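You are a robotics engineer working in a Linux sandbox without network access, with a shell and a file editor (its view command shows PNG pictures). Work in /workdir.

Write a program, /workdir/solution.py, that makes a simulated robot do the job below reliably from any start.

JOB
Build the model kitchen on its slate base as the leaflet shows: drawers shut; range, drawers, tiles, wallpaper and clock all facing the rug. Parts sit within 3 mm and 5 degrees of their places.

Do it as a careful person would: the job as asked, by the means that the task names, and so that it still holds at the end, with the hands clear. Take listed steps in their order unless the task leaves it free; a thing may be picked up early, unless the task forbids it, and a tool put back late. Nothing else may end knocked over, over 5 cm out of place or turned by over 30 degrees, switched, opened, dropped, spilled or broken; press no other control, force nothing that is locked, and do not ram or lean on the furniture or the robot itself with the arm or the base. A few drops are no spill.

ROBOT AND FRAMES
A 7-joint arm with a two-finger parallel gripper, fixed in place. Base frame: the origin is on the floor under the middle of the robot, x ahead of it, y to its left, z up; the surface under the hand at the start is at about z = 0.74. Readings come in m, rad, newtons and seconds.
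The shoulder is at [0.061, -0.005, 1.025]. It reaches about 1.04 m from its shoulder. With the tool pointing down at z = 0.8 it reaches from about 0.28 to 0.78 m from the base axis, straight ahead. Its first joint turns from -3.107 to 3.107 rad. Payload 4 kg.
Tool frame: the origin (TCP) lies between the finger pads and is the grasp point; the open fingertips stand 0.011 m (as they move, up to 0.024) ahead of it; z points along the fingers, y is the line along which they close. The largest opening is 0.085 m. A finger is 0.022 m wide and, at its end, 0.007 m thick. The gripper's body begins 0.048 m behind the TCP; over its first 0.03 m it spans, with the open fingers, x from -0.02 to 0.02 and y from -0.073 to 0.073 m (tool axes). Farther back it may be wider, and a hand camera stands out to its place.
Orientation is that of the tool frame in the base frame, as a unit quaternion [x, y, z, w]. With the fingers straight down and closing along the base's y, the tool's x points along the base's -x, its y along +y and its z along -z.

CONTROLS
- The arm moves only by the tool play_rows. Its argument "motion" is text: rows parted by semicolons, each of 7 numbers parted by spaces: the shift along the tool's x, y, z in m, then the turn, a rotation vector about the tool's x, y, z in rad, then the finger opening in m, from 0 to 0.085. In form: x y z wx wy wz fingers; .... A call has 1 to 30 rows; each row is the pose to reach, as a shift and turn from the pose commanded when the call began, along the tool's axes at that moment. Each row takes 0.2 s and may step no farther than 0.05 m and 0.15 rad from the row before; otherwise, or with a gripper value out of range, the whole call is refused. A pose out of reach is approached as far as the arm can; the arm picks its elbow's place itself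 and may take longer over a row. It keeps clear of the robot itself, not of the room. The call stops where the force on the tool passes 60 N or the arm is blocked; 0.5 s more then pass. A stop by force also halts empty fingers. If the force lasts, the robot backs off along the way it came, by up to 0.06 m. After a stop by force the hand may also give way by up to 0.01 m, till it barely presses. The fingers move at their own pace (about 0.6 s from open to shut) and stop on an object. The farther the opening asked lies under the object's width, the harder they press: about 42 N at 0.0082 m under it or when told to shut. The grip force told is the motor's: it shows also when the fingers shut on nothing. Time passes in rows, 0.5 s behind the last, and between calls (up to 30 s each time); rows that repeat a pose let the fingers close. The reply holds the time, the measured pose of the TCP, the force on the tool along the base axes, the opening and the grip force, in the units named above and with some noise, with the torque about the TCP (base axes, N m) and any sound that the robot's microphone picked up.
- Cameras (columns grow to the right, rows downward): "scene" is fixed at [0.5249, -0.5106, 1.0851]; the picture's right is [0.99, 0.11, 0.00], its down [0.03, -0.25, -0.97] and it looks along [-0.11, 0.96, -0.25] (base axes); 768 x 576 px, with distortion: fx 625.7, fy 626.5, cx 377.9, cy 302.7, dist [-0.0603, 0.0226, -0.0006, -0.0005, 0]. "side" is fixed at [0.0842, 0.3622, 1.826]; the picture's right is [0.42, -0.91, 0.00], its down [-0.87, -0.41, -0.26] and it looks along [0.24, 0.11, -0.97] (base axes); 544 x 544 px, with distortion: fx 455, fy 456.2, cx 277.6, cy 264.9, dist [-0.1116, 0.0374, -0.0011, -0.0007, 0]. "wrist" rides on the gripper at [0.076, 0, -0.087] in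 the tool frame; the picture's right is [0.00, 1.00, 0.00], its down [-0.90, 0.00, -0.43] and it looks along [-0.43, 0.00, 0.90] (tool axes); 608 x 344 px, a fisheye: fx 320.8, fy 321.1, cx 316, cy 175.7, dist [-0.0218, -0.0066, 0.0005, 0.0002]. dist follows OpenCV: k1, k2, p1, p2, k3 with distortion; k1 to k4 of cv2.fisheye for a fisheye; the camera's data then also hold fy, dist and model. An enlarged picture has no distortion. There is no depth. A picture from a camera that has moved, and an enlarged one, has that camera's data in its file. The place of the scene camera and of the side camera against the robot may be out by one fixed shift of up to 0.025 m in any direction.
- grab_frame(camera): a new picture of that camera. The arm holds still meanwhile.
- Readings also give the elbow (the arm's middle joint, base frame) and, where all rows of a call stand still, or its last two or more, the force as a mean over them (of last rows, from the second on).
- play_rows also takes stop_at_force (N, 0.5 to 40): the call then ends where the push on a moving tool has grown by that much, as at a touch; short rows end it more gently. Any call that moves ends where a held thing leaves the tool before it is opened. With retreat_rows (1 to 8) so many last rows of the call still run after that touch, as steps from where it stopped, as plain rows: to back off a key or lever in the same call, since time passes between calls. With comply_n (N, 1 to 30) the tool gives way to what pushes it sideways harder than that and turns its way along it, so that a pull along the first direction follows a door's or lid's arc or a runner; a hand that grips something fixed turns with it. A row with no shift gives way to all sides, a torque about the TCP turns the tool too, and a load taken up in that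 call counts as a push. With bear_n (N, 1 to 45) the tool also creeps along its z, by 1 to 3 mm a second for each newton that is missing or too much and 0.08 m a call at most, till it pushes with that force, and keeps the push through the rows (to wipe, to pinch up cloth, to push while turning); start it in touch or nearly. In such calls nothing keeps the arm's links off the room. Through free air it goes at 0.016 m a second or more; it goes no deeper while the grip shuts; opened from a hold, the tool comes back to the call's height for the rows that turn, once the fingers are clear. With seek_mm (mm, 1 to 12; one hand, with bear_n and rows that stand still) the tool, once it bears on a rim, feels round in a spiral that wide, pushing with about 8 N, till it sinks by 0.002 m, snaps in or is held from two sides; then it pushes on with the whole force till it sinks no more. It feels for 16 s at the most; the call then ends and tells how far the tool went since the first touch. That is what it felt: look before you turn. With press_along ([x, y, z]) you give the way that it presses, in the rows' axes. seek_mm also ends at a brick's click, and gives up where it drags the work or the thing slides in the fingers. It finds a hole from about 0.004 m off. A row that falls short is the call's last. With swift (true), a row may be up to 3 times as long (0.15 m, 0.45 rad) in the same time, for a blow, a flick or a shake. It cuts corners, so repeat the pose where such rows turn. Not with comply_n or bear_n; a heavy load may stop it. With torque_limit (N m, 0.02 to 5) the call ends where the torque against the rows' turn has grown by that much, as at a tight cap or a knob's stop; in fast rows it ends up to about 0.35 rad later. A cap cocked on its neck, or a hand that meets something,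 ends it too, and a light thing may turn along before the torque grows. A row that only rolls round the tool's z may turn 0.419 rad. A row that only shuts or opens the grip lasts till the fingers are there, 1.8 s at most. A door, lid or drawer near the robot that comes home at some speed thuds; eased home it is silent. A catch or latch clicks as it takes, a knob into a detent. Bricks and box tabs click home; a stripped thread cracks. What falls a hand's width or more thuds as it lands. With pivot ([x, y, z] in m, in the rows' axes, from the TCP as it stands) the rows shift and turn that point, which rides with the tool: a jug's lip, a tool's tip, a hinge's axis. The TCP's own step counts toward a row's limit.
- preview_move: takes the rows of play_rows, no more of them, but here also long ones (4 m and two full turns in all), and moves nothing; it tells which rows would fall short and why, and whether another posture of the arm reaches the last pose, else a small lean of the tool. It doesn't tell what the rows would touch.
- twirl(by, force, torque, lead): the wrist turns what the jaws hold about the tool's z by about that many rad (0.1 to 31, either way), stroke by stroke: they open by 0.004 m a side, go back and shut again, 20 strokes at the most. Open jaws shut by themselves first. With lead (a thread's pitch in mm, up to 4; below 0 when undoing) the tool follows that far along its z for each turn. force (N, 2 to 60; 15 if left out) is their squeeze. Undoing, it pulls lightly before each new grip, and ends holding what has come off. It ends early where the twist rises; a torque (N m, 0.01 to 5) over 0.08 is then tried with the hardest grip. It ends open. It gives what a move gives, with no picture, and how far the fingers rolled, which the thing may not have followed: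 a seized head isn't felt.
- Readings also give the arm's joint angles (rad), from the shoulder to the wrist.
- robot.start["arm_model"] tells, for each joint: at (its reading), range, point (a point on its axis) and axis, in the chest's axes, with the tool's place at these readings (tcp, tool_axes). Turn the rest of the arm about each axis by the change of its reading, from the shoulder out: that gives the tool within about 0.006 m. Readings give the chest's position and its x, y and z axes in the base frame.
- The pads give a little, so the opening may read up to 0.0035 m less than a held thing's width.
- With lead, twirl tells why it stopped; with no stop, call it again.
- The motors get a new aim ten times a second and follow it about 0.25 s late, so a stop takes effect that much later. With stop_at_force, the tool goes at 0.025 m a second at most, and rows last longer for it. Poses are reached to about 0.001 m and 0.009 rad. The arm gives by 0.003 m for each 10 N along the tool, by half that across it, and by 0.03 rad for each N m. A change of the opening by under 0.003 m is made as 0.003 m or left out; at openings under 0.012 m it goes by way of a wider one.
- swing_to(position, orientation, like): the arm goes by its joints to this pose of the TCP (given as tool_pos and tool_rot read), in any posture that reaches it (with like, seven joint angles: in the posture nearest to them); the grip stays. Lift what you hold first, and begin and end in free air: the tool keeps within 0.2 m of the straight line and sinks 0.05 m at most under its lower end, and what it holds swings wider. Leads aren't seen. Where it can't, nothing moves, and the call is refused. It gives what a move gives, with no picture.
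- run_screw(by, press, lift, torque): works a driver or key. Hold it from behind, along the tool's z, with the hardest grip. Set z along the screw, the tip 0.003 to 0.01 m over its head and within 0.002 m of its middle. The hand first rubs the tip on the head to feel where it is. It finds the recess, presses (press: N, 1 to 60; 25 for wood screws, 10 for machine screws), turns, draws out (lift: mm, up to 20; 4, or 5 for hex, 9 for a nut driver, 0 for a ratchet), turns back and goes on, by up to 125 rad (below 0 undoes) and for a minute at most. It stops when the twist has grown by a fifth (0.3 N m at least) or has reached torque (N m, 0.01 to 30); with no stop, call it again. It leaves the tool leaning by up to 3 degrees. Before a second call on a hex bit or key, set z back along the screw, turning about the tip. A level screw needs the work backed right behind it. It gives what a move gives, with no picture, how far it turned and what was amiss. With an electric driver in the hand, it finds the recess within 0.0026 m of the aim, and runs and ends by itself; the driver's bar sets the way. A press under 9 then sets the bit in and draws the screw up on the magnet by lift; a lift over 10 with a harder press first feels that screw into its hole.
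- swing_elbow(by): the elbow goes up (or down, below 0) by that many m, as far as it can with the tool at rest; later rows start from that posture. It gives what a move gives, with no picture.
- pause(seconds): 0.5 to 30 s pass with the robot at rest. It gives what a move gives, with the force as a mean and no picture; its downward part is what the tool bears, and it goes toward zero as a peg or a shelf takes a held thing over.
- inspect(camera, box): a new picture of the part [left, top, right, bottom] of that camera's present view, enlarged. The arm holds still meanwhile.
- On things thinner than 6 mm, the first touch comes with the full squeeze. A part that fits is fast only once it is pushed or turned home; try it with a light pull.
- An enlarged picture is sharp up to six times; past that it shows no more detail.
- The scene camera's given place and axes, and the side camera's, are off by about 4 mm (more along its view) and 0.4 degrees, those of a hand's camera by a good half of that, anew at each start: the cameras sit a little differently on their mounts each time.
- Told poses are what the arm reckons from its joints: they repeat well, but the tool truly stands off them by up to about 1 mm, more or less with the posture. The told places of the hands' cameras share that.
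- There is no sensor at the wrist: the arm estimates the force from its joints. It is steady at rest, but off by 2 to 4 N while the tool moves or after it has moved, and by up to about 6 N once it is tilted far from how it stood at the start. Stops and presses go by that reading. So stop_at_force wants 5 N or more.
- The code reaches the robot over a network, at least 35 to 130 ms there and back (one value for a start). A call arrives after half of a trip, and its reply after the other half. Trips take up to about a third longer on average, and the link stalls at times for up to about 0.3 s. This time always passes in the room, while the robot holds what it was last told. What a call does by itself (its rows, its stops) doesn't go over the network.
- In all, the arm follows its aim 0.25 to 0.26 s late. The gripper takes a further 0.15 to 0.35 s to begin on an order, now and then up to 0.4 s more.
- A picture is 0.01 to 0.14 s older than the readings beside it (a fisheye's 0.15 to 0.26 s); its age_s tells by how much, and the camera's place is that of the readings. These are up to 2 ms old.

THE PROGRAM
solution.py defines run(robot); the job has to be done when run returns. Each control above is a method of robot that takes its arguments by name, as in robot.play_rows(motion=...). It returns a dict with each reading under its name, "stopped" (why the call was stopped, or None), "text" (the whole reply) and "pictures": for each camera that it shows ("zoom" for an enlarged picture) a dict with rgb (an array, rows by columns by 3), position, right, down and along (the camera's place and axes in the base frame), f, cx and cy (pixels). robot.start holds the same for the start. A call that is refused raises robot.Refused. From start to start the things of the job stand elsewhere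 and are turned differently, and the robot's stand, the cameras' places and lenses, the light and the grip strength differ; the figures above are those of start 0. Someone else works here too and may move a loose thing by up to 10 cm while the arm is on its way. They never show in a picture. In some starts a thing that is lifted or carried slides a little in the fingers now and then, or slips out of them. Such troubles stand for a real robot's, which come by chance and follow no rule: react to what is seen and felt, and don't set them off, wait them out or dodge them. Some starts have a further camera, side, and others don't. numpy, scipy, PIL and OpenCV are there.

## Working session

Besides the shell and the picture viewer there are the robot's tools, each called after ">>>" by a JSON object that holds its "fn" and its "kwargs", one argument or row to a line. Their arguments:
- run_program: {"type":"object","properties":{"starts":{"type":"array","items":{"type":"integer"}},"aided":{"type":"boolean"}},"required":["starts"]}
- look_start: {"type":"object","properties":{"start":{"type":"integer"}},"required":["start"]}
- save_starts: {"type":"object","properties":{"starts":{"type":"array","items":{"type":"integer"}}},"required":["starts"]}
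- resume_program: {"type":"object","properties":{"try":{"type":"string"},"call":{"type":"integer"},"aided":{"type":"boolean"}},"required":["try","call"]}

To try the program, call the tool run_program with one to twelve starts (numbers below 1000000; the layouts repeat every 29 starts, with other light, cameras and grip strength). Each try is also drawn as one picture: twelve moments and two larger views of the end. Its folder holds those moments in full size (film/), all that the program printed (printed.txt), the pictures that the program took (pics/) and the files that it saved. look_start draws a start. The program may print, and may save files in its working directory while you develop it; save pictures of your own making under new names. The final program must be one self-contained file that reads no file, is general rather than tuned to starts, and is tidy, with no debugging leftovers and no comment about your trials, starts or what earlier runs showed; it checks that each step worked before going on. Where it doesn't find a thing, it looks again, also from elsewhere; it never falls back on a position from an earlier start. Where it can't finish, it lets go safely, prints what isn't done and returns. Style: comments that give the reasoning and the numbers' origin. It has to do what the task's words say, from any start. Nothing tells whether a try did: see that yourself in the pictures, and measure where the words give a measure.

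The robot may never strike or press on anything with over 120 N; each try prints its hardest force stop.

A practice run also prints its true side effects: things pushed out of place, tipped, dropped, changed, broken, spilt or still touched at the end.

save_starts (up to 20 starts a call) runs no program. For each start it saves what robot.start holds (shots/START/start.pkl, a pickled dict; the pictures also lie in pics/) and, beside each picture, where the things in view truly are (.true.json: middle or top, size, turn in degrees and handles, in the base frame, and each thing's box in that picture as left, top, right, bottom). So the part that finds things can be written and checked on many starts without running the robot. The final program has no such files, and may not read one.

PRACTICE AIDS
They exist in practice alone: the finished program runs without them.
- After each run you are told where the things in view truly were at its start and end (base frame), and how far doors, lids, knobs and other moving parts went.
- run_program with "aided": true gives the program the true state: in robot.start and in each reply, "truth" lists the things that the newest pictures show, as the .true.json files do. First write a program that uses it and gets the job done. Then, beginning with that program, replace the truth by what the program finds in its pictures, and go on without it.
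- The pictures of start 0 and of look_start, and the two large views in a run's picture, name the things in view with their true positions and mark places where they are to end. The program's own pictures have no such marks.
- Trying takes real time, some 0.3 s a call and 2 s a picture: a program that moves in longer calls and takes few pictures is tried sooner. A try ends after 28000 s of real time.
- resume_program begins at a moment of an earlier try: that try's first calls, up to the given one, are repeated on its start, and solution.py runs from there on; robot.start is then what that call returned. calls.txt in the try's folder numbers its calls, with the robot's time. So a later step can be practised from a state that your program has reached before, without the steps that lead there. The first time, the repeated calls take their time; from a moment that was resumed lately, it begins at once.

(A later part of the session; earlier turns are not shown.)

```bash
cd /workdir; cat src/k_panel.py; cat dev/head.py dev/l.sh dev/r.sh
```

```text
# ---------------------------------------------------------------- the two panels

RACK_SLOT_DEPTH, RACK_SLOT_WIDTH = 18.5 * MM, 8 * MM
# The camera is 76 mm off the pads. Gripped this near to its end, a panel shows it that end down to the foot.
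FROM_END, NIP = 58 * MM, 5.5 * MM
SLOT_TRIES = np.array([0, 0.4, -0.4, 0.8, -0.8, 1.3, -1.3]) * MM  # a slot is 0.6 mm wider than its panel
PANEL_ROOM = 9 * MM  # by which the fingers open wider than a panel


def panel_grasp(kind, side, depth, skew=0.0):
    """The tool's pose on a panel's top edge, near the end on that side, and the gap that the panel fills.

    Fingers that lean forward by `skew` touch it with just the front pad's tip and along the back of its top.
    """
    length, half, height = kind.shape.hi
    lean, width = turn(EX * skew), 2 * half * np.cos(skew) + depth * np.sin(skew)
    tip = np.array([side * (length - FROM_END), -half, height - depth]) + lean @ EY * width / 2
    R = lean @ np.c_[side * EX, -side * EY, -EZ]
    return pose(tip - R[:, 2] * fingertip(width), R), width


def nip_depth(kind, skew):
    """The depth at which the back pad overlaps the panel by NIP."""
    return (NIP + 2 * kind.shape.hi[1] * np.sin(skew)) / np.cos(skew)


class PanelFitter(Fitter):
    """Draws the panels from their rack and sets them into the base."""

    def fits_hand(self, poses, opening, *but):
        return all(joints(T) is not None for T in poses) and self.world.clearance([(hand(opening), T) for T in poses], 0.004, but) > 2.5 * MM

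    def fit_racked(self, panel, views, reaches=CLOSE_FIT):
        """Measures the rack and a panel in it, which may lean either way in its slot."""
        rack = self.world.all(RACK)[0]
        fit = self.fit(rack, views, reaches=reaches)
        if fit.share > SEEN and fit.length > 0.15:
            panel.T, rack.T = fit.T @ inv(rack.T) @ panel.T, fit.T
        fit = self.fit(panel, views, reaches=reaches)
        if fit.share < SEEN:
            raise Lost(panel, "has been moved")
        panel.T = fit.T

    def study_rack(self, panel):
        self.arm.grip = WIDE_OPEN
        X = apply(panel.T, 0.6 * panel.shape.hi * EZ)
        views = self.looks((around(X, 0.04), 0.33, EZ + panel.T[:3, :3] @ (side, -0.9, 0), 0.17, [panel]) for side in (-0.5, 0.5))
        self.fit_racked(panel, views, (8, 6, 5, 4, 3) + CLOSE_FIT)

    def end_view(self):
        """A picture of the held panel's end, from its top to its foot."""
        length, _, height = self.held.shape.hi
        return self.arm.picture(apply(self.arm.tool @ self.hold, (np.sign(self.hold[0, 0]) * (length - 0.015), 0, 0.75 * height)), 0.04)

    def grip_point(self):
        """The point of the held panel in the middle of what the pads cover."""
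        tip = apply(inv(self.hold), EZ * fingertip(self.arm.opening))
        return np.array([tip[0], 0, (tip[2] + self.held.shape.hi[2]) / 2])

    def measure_panel(self, leans=(0,)):
        """Finds the held panel's pose in the fingers; tells whether it has moved between the pads.

        Edge-on, only its top and its near end show. Their long edges give its pose across the pads, and the
        short one at its foot tells how far its weight has swung it. How far it has slid takes a touch to tell.
        """
        view = self.end_view()
        if self.arm.opening < self.held.shape.hi[1] + 1.5 * MM:
            raise Trouble(f"the {self.held.kind.name} has slipped out of the fingers")
        grip = pose(self.grip_point())
        shape, side, before = transformed(self.held.shape, inv(grip)), np.sign(self.hold[0, 0]), view.tool @ self.hold @ grip
        top, end = shape.p[:, 2] > shape.hi[2] - 0.1 * MM, side * shape.p[:, 0] > (side * shape.corners[:, 0]).max() - 0.1 * MM
        foot = shape.weighted(np.where(end & (shape.p[:, 2] < shape.lo[2] + 0.1 * MM), 4, end & ~top))
        across = np.array([0, (0.3 + 0.7 * (len(leans) > 1)) * MM, 0, 0.02, 0, 0.005])
        shape = shape.weighted(1 * (top != end))
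        T = max((refine(shape, before @ spin(EX * lean * DEG), [view], (2.5, 1.2, 0.7), across) for lean in leans), key=lambda fit: fit.evidence).T
        twists = np.arange(-5, 13, 0.2)
        fits = [refine(foot, T @ spin(EY * -side * twist * DEG), [view], (0.7,), np.zeros(6)) for twist in twists]
        T = fits[np.argmax([fit.evidence / MM - 0.5 * abs(twist) for fit, twist in zip(fits, twists)])].T
        fit = refine(shape, refine(foot, T, [view], (0.7, 0.5), (0, 0, 0, 0, 0.003, 0)).T, [view], (0.7, 0.5, 0.5), across)
        D = inv(before) @ fit.T
        log(f"  panel#{len(SAVED) - 1} {fit.share:.2f} {fit.length / MM:.0f}", D[:3, 3] / MM, turn_of(D) / DEG, round(self.arm.opening / MM, 1))  # DEV
        SAVED[-1].setdefault("fits", []).append((self.held.kind.name, fit.T @ inv(grip)))  # DEV
        if fit.share < SEEN:
            raise Trouble(f"the {self.held.kind.name} does not show in the fingers")
        self.hold = inv(view.tool) @ fit.T @ inv(grip)
        return abs(turn_of(D)[1]) > 0.8 * DEG

    def touch_down(self, T):
        """Presses the held panel onto what it stands on at that pose, which tells how deep in the fingers it is."""
        for _ in range(4):
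            self.way_back.append(self.arm.aim)
            stopped = not self.arm.follow([moved(self.arm.aim, -self.error(T) - EZ * 3.5 * MM)], 0.004, True, stop_at_force=1.5 * TOUCH)
            self.arm.pause()
            above = self.error(T)[2]
            log("  touched", self.error(T) / MM, self.arm.force)  # DEV
            self.hold = self.hold @ pose(EZ * -above)
            if stopped or above > -2.5 * MM:
                return
        raise Trouble(f"the {self.held.kind.name} finds no footing")

    def reach_round(self, panel, G, opening):
        """Brings the open fingers round the racked panel, along their own direction, and looks again on the way."""
        self.arm.grip, views = opening, []
        self.go(panel.T @ G @ pose(EZ * -0.06))
        for back in (0.035, 0.0):
            views.append(self.picture(apply(panel.T, G[:3, 3] + 0.03 * (G[:3, 0] - EZ)), 0.07))
            self.fit_racked(panel, views)
            self.enter(panel.T @ G @ pose(EZ * -back), **({} if back else {"stop_at_force": TOUCH}))

    def grip_panel(self, panel, G, width, squeeze):
        self.arm.set_grip(width - squeeze)
        log("  gripped", round(self.arm.opening / MM, 1), width / MM, self.arm.reply["grasp_force"], self.arm.force)  # DEV
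        if self.arm.opening < width - 2.5 * MM:
            raise Lost(panel, "is not in the fingers")
        self.world.things.remove(panel)
        self.held, self.hold, self.way_back = panel, inv(G), []

    def draw(self, upright):
        """Lifts the held panel out of its slot. It would wedge there, and take the rack along, if it leant by over 2 degrees."""
        top = self.held.shape.hi * [0, 0, 1]
        shift = apply(upright, top) - apply(self.arm.aim @ self.hold, top)
        self.move([moved(self.arm.aim, shift + EZ * z) for z in (0.002, RACK_SLOT_DEPTH + 0.005)], stride=0.004)

    def stand_out(self, panel, upright, side, depth):
        """Gets a panel into a deep grip that fingers parallel to it cannot get to in the rack.

        Leaning fingers twist it the more the deeper they grip. So they only nip its edge, and draw it up
        and forward until it leans in the mouth of its slot. That holds its foot while they slide down it.
        """
        kind, half = panel.kind, panel.shape.hi[1]

        def notched(lean, inside=1.0, short=0.0):
            """Leaning over the slot's front rim, that far into the slot, or `short` of as far as it then goes."""
            inside = min(inside, (RACK_SLOT_WIDTH - 2 * half * np.cos(lean)) / np.sin(lean) - short)
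            return upright @ pose((0, -RACK_SLOT_WIDTH / 2, RACK_SLOT_DEPTH), turn(EX * lean)) @ pose((0, half, -inside))

        def nip_fits(skew):
            G, width = panel_grasp(kind, side, nip_depth(kind, skew), skew)
            return self.fits_hand([panel.T @ G @ pose(EZ * -0.06), panel.T @ G, moved(upright @ G, EZ * 0.015)], width + PANEL_ROOM, panel)

        def slide_fits(lean):
            poses = [moved(notched(lean) @ panel_grasp(kind, side, d)[0], EZ * z) for d in (NIP, depth) for z in (0, 0.015)]
            return self.fits_hand(poses, 2 * half + PANEL_ROOM, panel)

        skew = next(filter(nip_fits, np.arange(6, 45) * DEG), None)
        freed = next(filter(slide_fits, np.arange(18, 26) * DEG), None)  # at less the tile panel would slip back down
        if skew is None or freed is None:
            raise Trouble(f"no way to take the {kind.name}")
        lean = freed + 2 * DEG
        log("  nip", side, skew / DEG, lean / DEG)  # DEV
        G, width = panel_grasp(kind, side, nip_depth(kind, skew), skew)
        self.reach_round(panel, G, width + PANEL_ROOM)
        self.grip_panel(panel, G, width, width - 2 * half + 2 * MM)
        tilt = 0.0
        for stage in ([(1 * DEG, 17 * MM), (2 * DEG, 10 * MM), (3.5 * DEG, 6 * MM)], [(lean / 2, 4.5 * MM), (lean, 4.5 * MM)]):
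            way = []
            for angle, inside in stage:
                # The nip is a hinge, and the fingers come parallel to the panel as that leans.
                self.hold = self.hold @ about(self.grip_point(), EX * skew * (angle - tilt) / lean)
                way.append(notched(angle, inside, MM) @ inv(self.hold))
                tilt = angle
            self.move(way, stride=0.005, pressing=True)
            self.measure_panel((-1.5, 0, 1.5))
            log("  notch", self.error(notched(angle, inside, MM)) @ upright[:3, :3] / MM, turn_of(inv(notched(angle)) @ self.arm.tool @ self.hold) / DEG, self.arm.force)  # DEV
        self.touch_down(notched(lean))
        snap(self, kind.name[:4] + "a", upright[:3, 3] + EZ * 0.08)  # DEV
        self.release(2 * half + PANEL_ROOM)
        G, width = panel_grasp(kind, side, depth)
        self.move([notched(lean) @ G], stride=0.008)
        snap(self, kind.name[:4] + "b", upright[:3, 3] + EZ * 0.08)  # DEV
        self.grip_panel(panel, G, width, SQUEEZE)
        self.move([notched(freed, 4 * MM) @ G, moved(notched(freed) @ G, EZ * 0.015)], stride=0.004, pressing=True)
        self.measure_panel()
        snap(self, kind.name[:4] + "c", upright[:3, 3] + EZ * 0.08)  # DEV

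    def fetch_panel(self, place):
        kind, rack, target = place.kind, self.world.all(RACK)[0], self.target(place)
        panel = self.world.all(kind)[0]
        self.arm.tag = "panel"  # DEV
        self.study_rack(panel)
        upright = rack.T @ pose((inv(rack.T) @ panel.T)[0, 3] * EX + IN_RACK[kind][:3, 3])
        # The end nearer to the robot first; the deeper the grip, the more it can slide before the panel is lost.
        sides = sorted((1, -1), key=lambda side: polar(moved(upright, side * 0.05 * upright[:3, 0]))[1])
        for side, depth in itertools.product(sides, np.arange(32, 15, -4) * MM):
            G, width = panel_grasp(kind, side, depth)
            if self.fits_hand([target @ G, moved(target @ G, EZ * 0.05)], width + PANEL_ROOM, panel):
                break
        else:
            raise Trouble(f"no way to set the {kind.name} in")
        log("plan", kind.name, side, depth)  # DEV
        if self.fits_hand([panel.T @ G, moved(panel.T @ G, EZ * 0.06)], width + PANEL_ROOM, panel):
            self.reach_round(panel, G, width + PANEL_ROOM)
            self.grip_panel(panel, G, width, SQUEEZE)
            self.measure_panel()
            self.draw(upright)
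        else:
            self.stand_out(panel, upright, side, depth)
        return panel

    def rack_group(self):
        rack = self.world.all(RACK)[0]
        return [rack] + [panel for panel in self.loose(*IN_RACK) if panel.T[2, 2] > 0.9]

    def swing(self, side, angle):
        """How the rack moves when that end of it is pulled forward: friction holds a point 40 mm beyond its middle."""
        return about(apply(self.world.all(RACK)[0].T, (-side * 0.04, 0.021, 0)), EZ * -side * angle)

    def rack_hook(self, side, angle):
        """A way to swing the rack: with the fingers round an end of the wall, low down, where that juts out of it."""
        group, wall, length = self.rack_group(), self.world.all(WALL)[0], WALL.shape.hi[0] / MM
        ends = [(EY, box(side * (length - 14), side * length, -3.5, 3.5, z - 7, z + 7)) for z in (40, 55, 70)]
        for grasp in grasps(WALL, [EZ], SKEWS[4:-4], ends):
            T, opening = wall.T @ grasp.G, grasp.openings[0]
            way = [self.swing(side, s * angle) @ T for s in (0.33, 0.67, 1)]
            if self.fits_hand([T @ pose(EZ * -0.06), T], opening, wall) and gap(hand(opening), T, *wall.body, 3 * MM) >= 3 * MM:
                if self.fits_hand(way + [way[-1] @ pose(EZ * -0.06)], opening, *group):
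                    return grasp
        return None

    def swing_rack(self, side, angle):
        wall = self.world.all(WALL)[0]
        self.arm.tag = "drag"  # DEV
        self.study_rack(wall)
        grasp = self.rack_hook(side, angle)
        if grasp is None:
            raise Trouble("no way to move the rack")
        log("swing rack", side, angle / DEG, grasp.G[:3, 3] / MM, grasp.G[:3, 2], grasp.skew / DEG)  # DEV
        self.reach_round(wall, grasp.G, grasp.openings[0])
        self.arm.set_grip(grasp.openings[1] - 3 * MM)
        D, self.way_back = self.swing(side, angle), []
        self.move([self.swing(side, s * angle) @ self.arm.aim for s in (0.33, 0.67, 1)], stride=0.005, pressing=True, stop_at_force=2 * TOUCH)
        log("  swung", self.arm.force)  # DEV
        snap(self, f"drag{len(SAVED)}", wall.T[:3, 3] + EZ * 0.08)  # DEV
        for thing in self.rack_group():
            thing.T = D @ thing.T
        self.arm.set_grip(grasp.openings[0])
        self.move([self.arm.aim @ pose(EZ * -0.06)])
        self.arm.grip = WIDE_OPEN
        self.find_group(self.rack_group())
        self.study_rack(wall)

    def slanted(self, place, corner, depth, along, slant=1.0):
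        """The pose of a long part whose corner is `depth` into the slot and `along` it, and whose other end is 6 mm higher."""
        side = np.sign(corner[0])
        return self.target(place) @ flat(side * along, 0, place.sink - depth) @ about(corner, EY * slant * 3 * MM / corner[0])

    def ease_in(self, place, corner, along):
        """Sets a long part in, one corner first and clear of the slot's end. It slides to that end, and the slot guides the rest."""
        thing, last = self.held, self.slanted(place, corner, 4 * MM, along)
        self.feel_in(last, 4 * MM, np.outer(SLOT_TRIES, last[:3, 1]))
        end = -0.6 * MM * np.sign(along)
        for depth, along, slant in ((4 * MM, end, 1), (7 * MM, end, 0.7), (place.sink, 0, 0)):
            T = self.slanted(place, corner, depth, along, slant)
            self.enter(T @ inv(last) @ self.arm.aim, stride=0.002, pressing=True)
            self.arm.pause()
            log("  ease", round(depth / MM), self.error(T) @ T[:3, :3] / MM, turn_of(inv(T) @ self.arm.tool @ self.hold) / DEG, self.arm.force)  # DEV
            if self.error(T)[2] > 1.5 * MM + 0.15 * depth:
                snap(self, thing.kind.name[:4] + "stuck", T[:3, 3] + EZ * 0.05)  # DEV
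                raise Trouble(f"the {thing.kind.name} stuck on its way in")
            last = T
        width = self.arm.opening
        self.release(width + PANEL_ROOM)
        self.withdraw(thing, self.target(place))
        snap(self, thing.kind.name[:4], self.base.T[:3, 3] + EZ * 0.08)  # DEV

    def slot_in(self, place):
        """Sets a panel into the base. The picture shows its corner and the slot side by side."""
        corner, views, along = np.sign(self.hold[0, 0]) * self.held.shape.hi * EX, [], -3 * MM
        self.arm.tag = "slot"  # DEV
        behind = flat(0, 7.5 * MM, place.sink)  # on the strip of the base behind the slot
        self.go(moved(self.target(place) @ behind, EZ * 0.014) @ inv(self.hold), 0.014)
        self.measure_panel()
        for _ in range(4):
            views.append(self.picture(apply(self.target(place), 0.7 * corner + EZ * place.sink), 0.09))
            self.shift(self.base, self.fit(self.base, views).T)
            self.steer(moved(self.target(place) @ behind, EZ * 0.012))
            self.touch_down(self.target(place) @ behind)
            self.steer(moved(self.target(place) @ behind, EZ * 0.005))
            self.measure_panel()
            self.square_up(self.slanted(place, corner, -0.004, along))
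            views.append(self.picture(apply(self.target(place), 0.7 * corner + EZ * place.sink), 0.09))
            self.shift(self.base, self.fit(self.base, views).T)
            if not self.measure_panel():
                self.steer(self.slanted(place, corner, -0.003, along))
                log("  corner", apply(inv(self.target(place)) @ self.arm.tool @ self.hold, corner) / MM - corner / MM, turn_of(inv(self.target(place)) @ self.arm.tool @ self.hold) / DEG)  # DEV
                return self.ease_in(place, corner, along)
            self.steer(moved(self.slanted(place, corner, -0.014, along), self.target(place)[:3, 1] * 7.5 * MM))
        raise Trouble(f"the {self.held.kind.name} keeps sliding in the fingers")

    def cap(self, place, plan):
        """Sets the mantel on the tile panel. It hides that from above, so the panel is measured from in front."""
        self.arm.tag = "mantel"  # DEV
        corner, along = np.sign(self.hold[0, 0]) * TILES.shape.hi * EX, 2 * MM
        front = -self.target(place)[:3, 1]
        self.approach(place, np.eye(4), [EZ * (place.sink + height) + front * 0.022 for height in (0.025, 0.008)])
        self.square_up(self.slanted(place, corner, -0.006, along))
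        self.check_hold()
        self.steer(self.slanted(place, corner, -0.003, along))
        self.ease_in(place, corner, along)
exec(open('/workdir/dev/lib.py').read())
START=int(os.getcwd().split('start')[-1]); LOG=open('log.txt','w'); ROBOT=[]
def log(*a):
    print(f"[{ROBOT[0].arm.reply['time_s']:.0f}]" if ROBOT else '',*a,file=LOG,flush=True)
def dump(b):
    pickle.dump(dict(pics=SAVED,M=b.arm.mount,B=b.base and b.base.T,things=[(t.kind.name,t.T,t.place) for t in b.world.things],fences=b.world.fences,tones=b.table_tones),open('log.pkl','wb'))
NAME={'model unit carcass':CARCASS,'model drawer':DRAWER,'model worktop':WORKTOP,'model range':RANGE,'model scone board':SCONES,'model hotplate lid':LID,'model tile panel':TILES,'model wallpaper wall':WALL}
def compare(b):
    out=[]
    for t in truth(START):
        k=NAME[t['name']]; c=np.array(t['centre'][:2]); m=min(b.world.all(k),key=lambda x:np.linalg.norm(x.centre[:2]-c),default=None)
        if m is None: out.append(k.name[:4]+' MISSING'); continue
        d=np.linalg.norm(m.centre[:2]-c)/MM; a=wrap((yaw_of(m.T)-t['yaw']*DEG)*k.turns)/max(k.turns,1)/DEG
        if d>2.5 or abs(a)>2: out.append(f"{k.name[:4]} {d:.1f}mm {a:.0f}deg")
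    log('COMPARE',out)
class Counted:
    """counts calls so that checkpoints can be resumed"""
    def __init__(s,r,n=0): s.r=r; s.n=n; s.start=r.start; s.Refused=r.Refused
    def __getattr__(s,k):
        f=getattr(s.r,k)
        def g(**kw):
            s.n+=1; return f(**kw)
        return g
KINDS={k.name:k for k in list(globals().values()) if isinstance(k,Kind)}
def checkpoint(b,name):
    a=b.arm; th=b.world.things
    st=dict(n=b.robot.n,things=[(t.kind.name,{k:v for k,v in t.__dict__.items() if k not in('kind','shape','support')},th.index(t.support) if getattr(t,'support',None) else None) for t in th],fences=b.world.fences,table=b.world.table,
            arm={k:getattr(a,k) for k in('lens','mount','offset','aim','grip','reply')},start=b.robot.start,
            b={k:v for k,v in b.__dict__.items() if k not in('robot','arm','world','base','held','trace')})
    pickle.dump(st,open(f'cp_{name}.pkl','wb')); log('CHECKPOINT',name,b.robot.n)
def restore(cls,robot,path):
    st=pickle.load(open('/workdir/runs/'+path,'rb')); r=Counted(robot,st['n']); r.start=st['start']; b=cls(r); ROBOT.append(b)
    b.arm.__dict__.update(st['arm']); b.arm.note(st['arm']['reply']); b.__dict__.update(st['b']); b.world.fences=st['fences']; b.world.table=st.get('table',st['b'].get('table'))
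    for n,d,_ in st['things']:
        t=b.world.add(KINDS.get(n) or Kind("scene camera", Shape([box(-80, 80, -80, 80, -350, 80)], step=20)),None); t.__dict__.update(d)
    for t,(_,_,k) in zip(b.world.things,st['things']):
        if k is not None: t.support=b.world.things[k]
    b.base=b.world.all(BASE)[0]
    return b
def snap(b,name,X,half=0.16,cam='scene'):
    p=b.robot.start['pictures'][cam]; d=X-p['position']; z=d@p['along']
    u=np.array([d@p['right'],d@p['down']])/z*p['f']+[p['cx'],p['cy']]; s=half/z*p['f']; W=np.array(p['rgb'].shape[1::-1])
    u=np.clip(u,s,W-s); r=b.robot.inspect(camera=cam,box=[int(v) for v in (*(u-s),*(u+s))])
    cv2.imwrite(f'my_{name}.png',r['pictures']['zoom']['rgb'][...,::-1])
def wobble(b,thing,place,width):
    T0=b.arm.aim; tg=b.base.T@place.T; side=np.sign((inv(tg)@T0)[0,0])
    def top():
        v=b.arm.picture(apply(b.arm.tool,(0.03,0,0.0)),0.035); X=np.array([[side*thing.shape.hi[0]-side*0.012,0,thing.shape.hi[2] if thing.kind in IN_RACK else 0.0173]])
        sh=thing.shape.weighted((np.abs(thing.shape.p[:,2]-X[0,2])<1e-4).astype(int))
        f=max((refine(sh,tg@flat(0,y*MM,0),[v],(1,0.7,0.5),(0.1*MM,MM,0,0,0,0.003)) for y in np.arange(-5,5.1,1)),key=lambda f:f.share)
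        return round((inv(tg)@f.T)[1,3]/MM,2),round(f.share,2)
    log('WOBBLE first',top(),'hand',apply(inv(tg),b.arm.tool[:3,3])[1]/MM)
    for off in (0,1.2,-1.2,2.2,-2.2,0):
        b.arm.set_grip(width-2*MM)
        b.move([moved(T0,tg[:3,1]*(off+2)*MM),moved(T0,tg[:3,1]*off*MM)] if off==0 else [moved(T0,tg[:3,1]*off*MM)],pressing=True) if 0 else b.move([moved(T0,tg[:3,1]*off*MM)],pressing=True)
        a=top(); b.arm.set_grip(width+14*MM); c=top(); b.arm.pause(3); log('WOBBLE',off,'held',a,'free',c,'later',top())
#!/bin/bash
sed 's/np.float64//g; s/array//g' /workdir/runs/$1/log.txt | grep -v "REPLY out of reach\|  elbow\|  sides\|  rivals" | cut -c1-${2:-170}
#!/bin/bash
# short report of runs NNN
for d in /workdir/runs/$1_*; do echo "--- $(basename $d): $(grep -c BUILT $d/log.txt) built; $(grep COMPARE $d/log.txt | cut -d' ' -f2-)"; grep -E "TROUBLE|DROPPED|UNFOLD|Error|Trouble:|stage|hunt|GAVEUP|nudge|AUDIT|DONE|swing|straighten|adopted|group|missing \['" $d/log.txt | grep -v "injected\|raise \|log(" | sed 's/np.float64//g; s/array//g; s/the arm stopped (stopped in row [0-9]*: the held thing left.*/SLIP/; s/  */ /g' | cut -c1-${2:-130}; done
```

```bash
cd /workdir; cat src/g_scout.py; cat src/f_find.py
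```

```text
# ---------------------------------------------------------------- moving about and taking stock

TALLEST = 1.015  # the leaflet's top is at 1.004
OVER_PARTS = TABLE + 0.09  # no loose part is higher than 77 mm
CARRY = TABLE + 0.008  # what slips out of the fingers should not fall far
SURE, LIKELY, POSSIBLE = 0.66, 0.5, 0.33  # grades: parts get 0.55 to 0.9, bare table and shadows under 0.45
FALLEN = 0.52  # the least grade of a fit in all six ways; chance gets nearer to it
TOPS = BASE, RACK, CARCASS, WORKTOP, RANGE, MANTEL


def around(X, half, count=3):
    """A level square of points."""
    steps = np.linspace(-half, half, count)
    return X + np.array([(x, y, 0) for x in steps for y in steps])


class Scout:
    """Moves the hand through the free room, and finds out with its camera what stands where."""

    def __init__(self, robot):
        self.robot, self.arm, self.world = robot, Arm(robot), World()
        self.floor = TALLEST  # the hand stays above this between tasks
        self.held, self.hold = None, None  # the thing in the fingers and its pose in the tool frame
        self.base, self.table_tones = None, None

    def load(self):
        openings = [self.arm.opening] if self.held or abs(self.arm.opening - self.arm.grip) < 3 * MM else [self.arm.opening, self.arm.grip]
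        return [(hand(opening), np.eye(4)) for opening in openings] + ([(self.held.shape, self.hold)] if self.held else [])

    def move(self, poses, **options):
        if not self.arm.follow(poses, **options):
            log("STOP", self.arm.reply["joint angles"], joints(poses[-1]), polar(poses[-1]), apart(poses[-1], self.arm.tool))  # DEV
            raise Trouble(f"the arm stopped ({self.arm.stop})")

    def go(self, goal, margin=LOW_MARGIN):
        """Takes the hand to that pose through free room; what it holds stays low where it can."""
        _, q2, q3, q4, q5, q6, _ = self.arm.reply["joint angles"]
        if not self.held and (min(q2, q4, q6) < 0 or abs(q3) > 1 or abs(q5) > 1.7):
            log("UNFOLD", self.arm.reply["joint angles"])  # DEV
            self.unfold(polar(self.arm.aim)[0])
        way = self.held and self.world.low_route(self.arm.aim, goal, self.load(), CARRY, margin)
        log("  low way", way and (len(way), round(max(T[2, 3] for T in way) - goal[2, 3], 3))) if self.held else None  # DEV
        way = way or sum(self.world.route(self.arm.aim, goal, self.load(), self.floor), [])
        for stretch in np.array_split(way, 1 + len(way) // 9):
            self.move(stretch)
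            # The arm lets its elbow drift sideways, which would cost reach.
            if abs(self.arm.reply["joint angles"][2]) > 0.35:
                before = self.arm.reply["joint angles"][2]  # DEV
                self.arm.note(self.robot.swing_elbow(by=0.2))
                log("  elbow", before, self.arm.reply["joint angles"]) if abs(before) > 0.7 or abs(self.arm.reply["joint angles"][2]) > 0.3 else None  # DEV

    def look(self, points, far, towards=EZ, half=1.0, but=()):
        self.go(self.world.viewpoint(points, far, towards, self.arm.aim, self.floor, but))
        return self.arm.picture(points.mean(0), half)

    def looks(self, wishes):
        """Takes those of the looks that the arm can get to."""
        views = []
        for wish in wishes:
            for _ in range(2):
                try:
                    views.append(self.look(*wish))
                    break
                except Trouble as trouble:
                    log("look skipped:", trouble)  # DEV
                    if not self.arm.stop:
                        break
                    self.unfold(polar(self.arm.aim)[0])
        return views

    def unfold(self, bearing):
        """Lifts the hand and brings the arm into the posture that joints() plans with."""
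        self.arm.follow([moved(self.arm.aim, EZ * max(1.1 - self.arm.aim[2, 3], 0))])
        T = from_polar([bearing, 0.48, 1.1, 0, -0.3, 0])
        self.arm.note(self.robot.swing_to(position=T[:3, 3].tolist(), like=joints(T).tolist(),
                                          orientation=Rotation.from_matrix(T[:3, :3]).as_quat().tolist()))
        self.arm.aim, self.arm.stop = T, None

    def find_base(self):
        """Looks for the base where the fixed camera is aimed, then ever farther to both sides."""
        scene = self.robot.start["pictures"]["scene"]
        bearing = polar(pose(scene["position"] + scene["along"] * (TABLE - scene["position"][2]) / scene["along"][2]))[0]
        self.world.add(STAND, pose(scene["position"]))
        self.unfold(bearing)
        for offset in (0, 1.1, -1.1):
            middle = np.clip(bearing + offset, -2.4, 2.4)
            spots = [from_polar([middle + aside, 0.53, TABLE, 0, 0, 0]) for aside in (-0.45, 0, 0.45)]
            views = self.looks((around(T[:3, 3], 0.1), 0.4, EZ + 0.3 * T[:3, 0]) for T in spots)
            chart = Chart(views, flat(*SHOULDER[:2], TABLE, middle) @ flat(0.15, -0.6, 0), (0.7, 1.2), cell=2.5 * MM)
            for _, place in chart.candidates(BASE.shape, BASE.upright, 2 * np.pi, 0)[:2]:
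                # The camera's mount is not known yet, so one view is fitted on its own, in all six ways.
                poses = [place @ spin(EZ * way) @ BASE.upright for way in (0, np.pi)]
                view = best_views(BASE.shape, poses[0], views, (), 1)
                T, share, _ = max((refine(BASE.shape, T, view, (6, 5, 4, 3, 2, 1.5, 1.5), (0.01,) * 3 + (0.02, 0.02, 0.05)) for T in poses),
                                  key=lambda fit: fit.share)
                if share > 0.5:
                    return flat(*T[:2, 3], TABLE + BASE_HEIGHT, yaw_of(T)), views
        raise Trouble("the base was not found")

    def calibrate(self, B, views, gazes):
        """Adds views of the base from all sides, and works out from them where the camera truly sits on the hand."""
        for far, lean, side, roll in gazes:
            R = from_polar([polar(B)[0], 0, 0, side, -lean, roll])[:3, :3]
            T = pose(B[:3, 3] - R @ (CAMERA[:3, 3] + far * SIGHT), R)
            T = moved(T, EZ * max(self.floor + 0.015 - T[2, 3], 0))
            if joints(T) is not None and self.world.clearance([(hand(WIDE_OPEN), T)], 0.02) > CRUISE_MARGIN:
                self.go(T)
                views.append(self.arm.picture(B[:3, 3], 0.16))
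        self.arm.mount[:], B, agreed = calibrate(BASE.shape, B, views)
        log("calibrated", agreed, self.arm.mount[:3, 3] / MM, turn_of(self.arm.mount) / DEG, B[:3, 3] / MM, yaw_of(B) / DEG)  # DEV
        if agreed < 4:
            raise Trouble("the views of the base do not agree")
        return B

    def fence(self, name, inward, offset):
        self.world.fences[name] = self.base.T[:3, :3] @ inward, apply(self.base.T, -np.multiply(inward, offset))

    def take_stock(self):
        """Finds the tall things from high up, looks behind them, and then finds the loose parts."""
        B, views = self.find_base()
        self.base = self.world.add(BASE, self.calibrate(B, views, [(0.35, 0, 0, roll) for roll in (1.3, 2.6, -1.3, -2.6)]))
        B = pose((*self.base.T[:2, 3], TABLE), self.base.T[:3, :3])
        # The kit lies within half a metre of the base; the room beyond that is never looked at.
        self.fence("left", EX, 0.59)
        self.fence("right", -EX, 0.59)
        self.fence("back", -EY, 0.3)
        area = B @ flat(-0.6, -0.21, 0), (1.14, 0.62)
        row = (-0.45, -0.27, -0.09, 0.09, 0.27, 0.43)
        spots = [(x, -0.04, 0) for x in row] + [(x, 0.2, 0) for x in row[::-1]] + [(x, 0.22, 0.1) for x in (-0.3, -0.05, 0.25)]
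        views += self.looks((around(apply(B, spot), 0.08), 0.36, EZ - 8 * spot[2] * B[:3, 1]) for spot in spots)
        chart = Chart(views, *area, self.world.bodies(), 2 * MM)
        self.table_tones = np.median(chart.tones[chart.seen], 0)
        for kind in (FULL_RACK, LEAFLET):
            found = sightings(kind, chart, self.table_tones, self.world.bodies(), 6, facing=SHOULDER)
            log(kind.name, [(round(g, 2), apply(inv(B), T[:3, 3])[:2] / MM) for g, T in found])  # DEV
            if not found or found[0][0] < POSSIBLE:
                raise Trouble(f"the {kind.name} was not found")
            if kind is FULL_RACK:
                for part, T in {RACK: np.eye(4), **IN_RACK}.items():
                    self.world.add(part, found[0][1] @ T)
            else:  # its foot stands on the table, so the room's wall is no nearer than that
                self.fence("back", -EY, apply(inv(B) @ self.world.add(kind, found[0][1]).T, kind.shape.corners)[:, 1].max())
        self.floor = OVER_PARTS
        # Only views from another distance tell a shift of the camera from a tilt.
        self.base.T = self.calibrate(self.base.T, views, [(0.19, 0, 0, roll) for roll in (0, 1.4, 2.8, -1.4, -2.8)])
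        views += self.look_behind(views, apply(B, [(x, y, 0.01) for x in np.arange(-0.48, 0.43, 0.02) for y in np.arange(-0.16, 0.39, 0.02)]))
        self.arm.tag = "examine"  # DEV
        self.find(STOCK, Chart(views, *area, self.world.bodies()))
        for _ in range(2):
            if all(self.missing(kind) <= 0 for kind in STOCK if kind not in (NUT, HINGE)):
                break
            self.find(STOCK, self.chart(self.comb(*self.whole_table()), *self.whole_table()))
        # What things stand on is table, and a table is convex.
        feet = np.vstack([apply(T, shape.corners) for shape, T in self.world.bodies(*self.world.all(STAND))])
        self.world.table = ConvexHull(feet[feet[:, 2] < TABLE + 0.01, :2]).equations

    def look_behind(self, views, points):
        """Further views of those points that fewer than two views show."""
        bodies, more = self.world.bodies(), []
        points = np.array([X for X in points if not misplaced(VASE.shape, pose(X), bodies)])
        shown = sum(view.shows(points, bodies, 20) & (np.linalg.norm(points - view.eye, axis=1) < 0.55) for view in views)
        for _ in range(6):
            missed = points[shown < 2]
            near = np.linalg.norm(missed[:, None] - missed, axis=2) < 0.09
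            if not len(missed) or near.sum(1).max() < 6:
                break
            patch = missed[near[near.sum(1).argmax()]]
            aside = unit(self.world.random.normal(size=3))
            for view in self.looks([(patch, 0.28, EZ + 0.3 * aside)]):
                more.append(view)
                shown = shown + view.shows(points, bodies, 20)
            shown = shown + 0.5 * (np.linalg.norm(points - patch.mean(0), axis=1) < 0.09)  # gives up on what stays hidden
        return more

    def comb(self, corner, size):
        """Fresh views of an area from close by, each from a side of its own."""
        xs, ys = (np.linspace(0, s, 2 * int(np.ceil(s / 0.17)) + 1)[1::2] for s in size)
        spots = [apply(corner, (x, y, 0.01)) for k, y in enumerate(ys) for x in xs[::1 - 2 * (k % 2)]]
        spots = [X for X in spots if not misplaced(VASE.shape, pose(X), [thing.body for thing in self.world.all(LEAFLET)])] or spots
        spots *= 3 if len(spots) == 1 else 1
        sides = [turn(EZ * a) @ EX for a in self.world.random.uniform(0, 7) + 2.2 * np.arange(len(spots))]
        return self.looks((around(X, 0.07), 0.26, EZ + 0.3 * side) for X, side in zip(spots, sides))

    def chart(self, views, corner, size, level=TABLE):
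        taller = [(shape, T) for shape, T in self.world.bodies() if level == TABLE or apply(T, shape.corners)[:, 2].max() > level + 8 * MM]
        return Chart(views, corner @ flat(-0.03, -0.03, level - TABLE), np.add(size, 0.06), taller, 1.2 * MM)

    def whole_table(self):
        return self.base.T @ flat(-0.52, -0.19, -BASE_HEIGHT), (0.96, 0.58)

    def missing(self, kind):
        return STOCK.get(kind, 1) - len(self.world.all(kind))

    def find(self, kinds, chart):
        """Adds what is missing of these kinds to the world, after a closer look where there is doubt."""
        for kind in kinds:
            if self.missing(kind) <= 0:
                continue
            for grade, T in sightings(kind, chart, self.table_tones, self.world.bodies(), self.missing(kind) + 4):
                if self.missing(kind) <= 0 or grade < POSSIBLE or misplaced(kind.shape, T, self.world.bodies()):
                    continue
                seen, first = kind, grade  # DEV
                seen = kind
                if kind in (NUT, HINGE):
                    if grade < 0.45:
                        continue
                elif grade < SURE or kind is LID:
                    grade, seen, T = self.examine(kind, T)
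                log(f"{kind.name} {first:.2f} -> {seen.name} {grade:.2f}", apply(inv(self.base.T), T[:3, 3])[:2] / MM)  # DEV
                if grade > LIKELY or seen in (NUT, HINGE) and grade > 0.4:
                    self.world.add(seen, T)

    def examine(self, kind, T):
        """Looks at a doubtful find from close by; returns the grade, kind and pose that suit it best."""
        X, radius, bodies = apply(T, kind.shape.middle), kind.shape.radius, self.world.bodies()
        aside = np.cross(EZ, unit(X - SHOULDER))
        views = self.looks((around(X, radius / 2), 0.2 + radius, EZ + side * aside, radius + 0.04) for side in (-0.3, 0.3))
        chart = Chart(views, pose((*(X[:2] - radius - 0.025), TABLE)), (2 * radius + 0.05,) * 2, bodies, MM)
        rivals = [rival for rival in STOCK if self.missing(rival) > 0 and 0.6 < rival.shape.radius / radius < 1.6]
        found = [(grade, rival, U) for rival in rivals for grade, U in sightings(rival, chart, self.table_tones, bodies, 2)]
        return max(found, key=lambda find: find[0], default=(0, kind, T))

    def hunt(self, kind, views, corner, size, ruled_out, hints):
        """Searches the views for a thing that has fallen: on any of its sides, on the table or on top of something."""
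        shape, bodies, middle, found = kind.shape, self.world.bodies(), apply(corner, (*np.divide(size, 2), 0)), [(LIKELY, T) for T in hints]
        tops = [apply(thing.T, thing.shape.solids[0])[:, 2].max() for thing in self.world.things
                if thing.kind in TOPS and np.linalg.norm(thing.centre - middle) < thing.shape.radius + np.linalg.norm(size) / 2]
        for level in [TABLE, *{round(top / LAYER): top for top in tops}.values()]:
            chart = self.chart(views, corner, size, level)
            found += [find for rest in kind.rests for find in sightings(kind, chart, self.table_tones, bodies, 2, rest)]
        found, best = [(grade, apply(T, shape.middle), T) for grade, T in sorted(found, key=lambda find: -find[0])], (FALLEN, None)
        for _ in range(3):
            found = [find for find in found if all(np.linalg.norm(find[1] - X) > 0.015 for X in ruled_out)]
            if not found or found[0][0] < 0.8 * POSSIBLE or best[0] > SURE:
                break
            X, turned = found[0][1], self.world.random.uniform(0, 7)
            first = len(SAVED)  # DEV
            close = self.looks((around(X, shape.radius / 2), 0.15 + shape.radius, EZ + 0.45 * turn(EZ * (turned + 2.1 * k)) @ EX, shape.radius + 0.03)
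                               for k in range(3))
            seeds = [T for _, Y, T in found if np.linalg.norm(Y - X) < shape.radius][:5]
            grade, T = settle(kind, seeds, close, self.table_tones, bodies)
            log(f"hunt#{first} {kind.name} {found[0][0]:.2f} -> {grade:.2f}", apply(inv(self.base.T) @ T, shape.middle) / MM, "up", T[2, :3])  # DEV
            for entry in SAVED[first:]:  # DEV
                entry["fits"] = [(kind.name, T)]  # DEV
            best = max(best, (grade, T), key=lambda entry: entry[0])
            ruled_out.append(X)
        if best[1] is not None:
            self.world.add(kind, best[1])

    def find_again(self, thing, fallen):
        """Finds a part that has got away: round where it was last, farther off, then all over the table."""
        kind, X, ruled_out = thing.kind, thing.centre, []
        wanted = self.missing(kind) - 1
        halves = [0.06 + kind.shape.radius, 0.14 + kind.shape.radius][1 - fallen:]
        for area in [(pose((X[0] - half, X[1] - half, TABLE)), (2 * half, 2 * half)) for half in halves] + [self.whole_table()]:
            views = self.comb(*area)
            if not fallen and kind in STOCK:
                self.find([kind], self.chart(views, *area))
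            if self.missing(kind) > wanted:
                self.hunt(kind, views, *area, ruled_out, [thing.T] if fallen else [])
            if self.missing(kind) <= wanted:
                return
        raise Trouble(f"the {kind.name} is nowhere to be seen")

    def find_group(self, things):
        """Finds again things that have been moved as one, on the table; the first carries the others."""
        first, X = things[0], things[0].centre
        solids = [apply(inv(first.T) @ thing.T, solid) / MM for thing in things for solid in thing.shape.solids]
        kind = BASE if first.kind is BASE else Kind("group", Shape(solids, step=6), FULL_RACK.colours)
        area, others = (pose((X[0] - 0.27, X[1] - 0.27, TABLE)), (0.54, 0.54)), self.world.bodies(*things)
        self.floor = TALLEST
        try:
            views = self.looks((around(X + shift, 0.08), 0.36, EZ, 1.0, things) for shift in around(np.zeros(3), 0.1, 2))
        finally:
            self.floor = OVER_PARTS
        found = sightings(kind, Chart(views, *area, others, 2 * MM), self.table_tones, others, 4, facing=SHOULDER)
        log("group", first.kind.name, [(round(g, 2), (T[:3, 3] - first.T[:3, 3]) / MM) for g, T in found])  # DEV
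        if not found or found[0][0] < POSSIBLE:
            raise Trouble(f"the {first.kind.name} is nowhere to be seen")
        D = found[0][1] @ inv(first.T)
        for thing in things:
            thing.T = D @ thing.T


# ---------------------------------------------------------------- telling things in pictures

def best_views(shape, T, views, others, count):
    X = apply(T, shape.p[::1 + len(shape.p) // 40])
    worth = np.array([view.shows(X, others).mean() ** 2 * view.f / np.linalg.norm(view.eye - X.mean(0)) for view in views])
    return [views[k] for k in np.argsort(-worth)[:count] if worth[k] > 0.1 * worth.max()]


def level_slack(T, shift, yaw):
    """Slack (see refine) of a thing that stays on a level surface, on whichever side it rests."""
    up = np.abs(T[2, :3])
    return np.r_[shift * np.sqrt(np.maximum(1 - up ** 2, 0)), yaw * up]


def footprint(X):
    return cv2.convexHull((X[:, :2] / MM).astype(np.float32))


def misplaced(shape, T, others, leeway=0.0):
    """Whether it would hang in the air, or run into another thing by more than that share of its outline."""
    corners = apply(T, shape.corners)
    outline, bottom = footprint(corners), corners[:, 2].min()
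    carried = on_table = bottom < TABLE + 0.012
    for other, U in others:
        theirs = apply(U, other.corners)
        low = theirs[theirs[:, 2] < bottom + 0.04]
        area = cv2.intersectConvexConvex(outline, footprint(low))[0] if len(low) else 0
        rise = theirs[:, 2].max() - bottom  # pegs stand up to 7 mm out of a top
        if area > 60 + leeway * cv2.contourArea(outline) and (on_table or rise > 8 * MM):
            return True
        carried |= area > 0 and abs(rise) < 8 * MM
    return not carried


def off_hue(kind, tones, table_tones):
    """How far tones are from the nearest of this kind's hues, which count from the table's. Full sun washes hues out."""
    seen, glare, offs = (tones - table_tones)[..., 1:], np.clip((tones[..., 0] - 4.9) / 0.4, 0, 1), []
    for hue in kind.colours[:, 1:]:
        depth = np.clip(seen @ hue / (hue @ hue + 1e-6), 0.75 - 0.55 * glare, 1.3)
        offs.append(np.linalg.norm(seen - depth[..., None] * hue, axis=-1))
    return np.maximum(np.min(offs, 0) - 0.07 - 0.1 * glare, 0)


def off_colour(kind, T, views, table_tones, others):
    """How much the colour within the outline speaks against this kind; brightness counts against the table round it."""
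    shape, random, offs = kind.shape, np.random.default_rng(0), []
    inside = apply(T, shape.middle + 0.75 * np.sqrt(random.random((60, 1))) * (random.choice(shape.p, 60) - shape.middle))
    outside = lathe([(shape.radius + 0.012, TABLE)], *apply(T, shape.middle)[:2])
    for view in views:
        spots = inside[view.shows(inside, others)], outside[view.shows(outside, [*others, (shape, T)])]
        if len(spots[0]):
            tones, table = (view.sample(view.tones, view.project(X))[:, 0] if len(X) else table_tones[None] for X in spots)
            darker = np.abs(np.median(tones[:, 0]) - np.median(table[:, 0]) - kind.colours[:, 0]).min()
            offs.append(0.6 * np.median(off_hue(kind, tones, table_tones)) + 0.08 * np.clip(darker - 0.35, 0, 1))
    return np.median(offs) if offs else 0.1


def sightings(kind, chart, table_tones, others, count, rest=None, facing=None):
    """Likely poses of that kind of thing on the chart, each with a grade from 0 to about 0.9."""
    shape, leeway, rest = kind.shape, 0.0 if rest is None else 0.4, kind.upright if rest is None else rest
    spins = kind.turns != ROUND or abs(rest[2, 2]) < 0.9
    width, depth, _ = np.ptp(apply(rest, shape.corners), axis=0)
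    # From above a thing is easily taken the wrong way round, a nearly square one also sideways.
    ways = np.arange(0, 2 * np.pi, np.pi / 2 if abs(width - depth) < 0.15 * width else np.pi) if spins and kind.turns != 2 else [0]
    blur = min(width, depth, 0.04) / 4 / chart.cell
    handicap = 0.6 * off_hue(kind, cv2.GaussianBlur(np.where(chart.seen[..., None], chart.tones, table_tones), (0, 0), blur), table_tones)
    found = []
    for score, place in chart.candidates(shape, rest, 2 * np.pi / max(kind.turns, 1) * spins, handicap):
        poses = [place @ spin(EZ * way) @ rest for way in ways]
        poses = [T for T in poses if chart.covers(apply(T, shape.corners), 0.03) and not misplaced(shape, T, others, leeway)]
        poses = [T for T in poses if facing is None or unit(facing - T[:3, 3]) @ T[:3, 1] < -0.2]
        views = best_views(shape, poses[0], chart.views, others, 3 if shape.radius < 0.1 else 6) if poses else []
        if not views:
            continue
        if shape.radius > 0.15:  # its long edges say little about where it stands along them
            shifts = [np.outer(spaced(0.09, 0.003), T[:3, 0]) for T in poses]
            poses = [moved(T, s[search(shape, [T], s, views, 0.003, others).argmax()]) for T, s in zip(poses, shifts)]
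        T, share, _ = max((refine(shape, T, views, (4, 3, 2, 1.5, 1.2), level_slack(T, 5 * MM, 0.15 * spins), others) for T in poses),
                          key=lambda fit: fit.evidence)
        found.append(((score + share) / 2 - off_colour(kind, T, views, table_tones, others), T))
        if len(found) == count:
            break
    return sorted(found, key=lambda sighting: -sighting[0])


def attitudes(kind, seeds):
    """Poses round these ones, tilted in steps of 6 mm at the rim, and for a small thing all its other attitudes too."""
    shape, X = kind.shape, apply(seeds[0], kind.shape.middle)
    steps = np.arange(-3, 4) * min(6 * MM / shape.radius, 10 * DEG)
    poses = [about(apply(T, shape.middle), seeds[0][:3, :3] @ w) @ T for T in seeds for w in across(seeds[0], steps)]
    if shape.radius < 0.06:
        z = np.linspace(-0.99, 0.99, 80)
        ups = np.c_[np.sqrt(1 - z * z)[:, None] * np.c_[np.cos(2.4 * np.arange(80)), np.sin(2.4 * np.arange(80))], z]  # a golden spiral
        if kind.turns == ROUND:
            ups = [turn(EX * a * DEG) @ EZ for a in range(5, 180, 10)]
        tilts = [turn(unit(np.cross(up, EZ)) * np.arccos(up[2])) for up in ups]
        poses += [pose(X, turn(EZ * yaw * DEG) @ R) @ pose(-shape.middle) for R in tilts for yaw in range(0, 360, 15)]
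    return poses


def across(T, steps):
    """A grid of turns about the two of a pose's axes that are nearest to level."""
    a, b = np.eye(3)[np.argsort(np.abs(T[2, :3]))[:2]]
    return [s * a + t * b for s in steps for t in steps]


def lies(shape, T, others):
    """Whether it touches the table or another thing there, and runs into neither. Pegs may reach into it."""
    height = apply(T, shape.corners)[:, 2].min() - TABLE
    touched = [(other, U) for other, U in others if gap(shape, T, other, U, 3 * MM) < 3 * MM]
    deepest = min([height] + [other.distance(apply(inv(U) @ T, shape.p)).min() for other, U in touched])
    return deepest > -2.5 * MM and (height < 3 * MM or bool(touched))


def settle(kind, seeds, views, table_tones, others):
    """The grade and the pose of a thing that lies somewhere near the seeds: any way up, or leaning on something."""
    shape, poses = kind.shape, attitudes(kind, seeds)
    step = max(0.1 * min(shape.radius, 0.04), 2.5 * MM)
    shifts = np.array(list(itertools.product(*[np.arange(-2, 3) * step] * 2, np.arange(-2, 4) * step)))
    scores = search(shape, poses, shifts, views, step)
    starts = [moved(poses[k], shifts[scores[k].argmax()]) for k in np.argsort(-scores.max(1))[:30]]
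    fits = [refine(shape, T, views, (4, 3, 2, 1.2, 0.8, 0.6), (4 * MM,) * 3 + (0.15, 0.15, 0.15 * (kind.turns != ROUND)), others) for T in seeds + starts]
    fits = [fit for fit in fits if lies(shape, fit.T, others)]
    graded = [(fit.evidence - fit.length * off, fit.share - off, fit.T) for fit in fits for off in [off_colour(kind, fit.T, views, table_tones, others)]]
    _, grade, T = max(graded, key=lambda entry: entry[0], default=(0, 0, seeds[0]))
    return grade, levelled(kind, T)


def levelled(kind, T):
    """The pose without what is mere noise in its tilt; a round thing is spun so that its x is level."""
    middle = apply(T, kind.shape.middle)
    if kind.turns == ROUND and abs(T[2, 2]) < 0.999:
        T = T @ spin(EZ * np.arctan2(T[2, 0], -T[2, 1]))
    up = T[:3, :3] @ max((rest[2, :3] for rest in kind.rests), key=lambda up: up @ T[2, :3])
    if up[2] > np.cos(1.2 * MM / min(kind.shape.radius, 0.04)):
        T = about(middle, unit(np.cross(up, EZ)) * np.arccos(min(up[2], 1))) @ T
        height = apply(T, kind.shape.corners)[:, 2].min() - TABLE
        T = moved(T, EZ * sum(level - height for level in (0, BASE_HEIGHT) if abs(level - height) < 2.5 * MM))
    return T
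```

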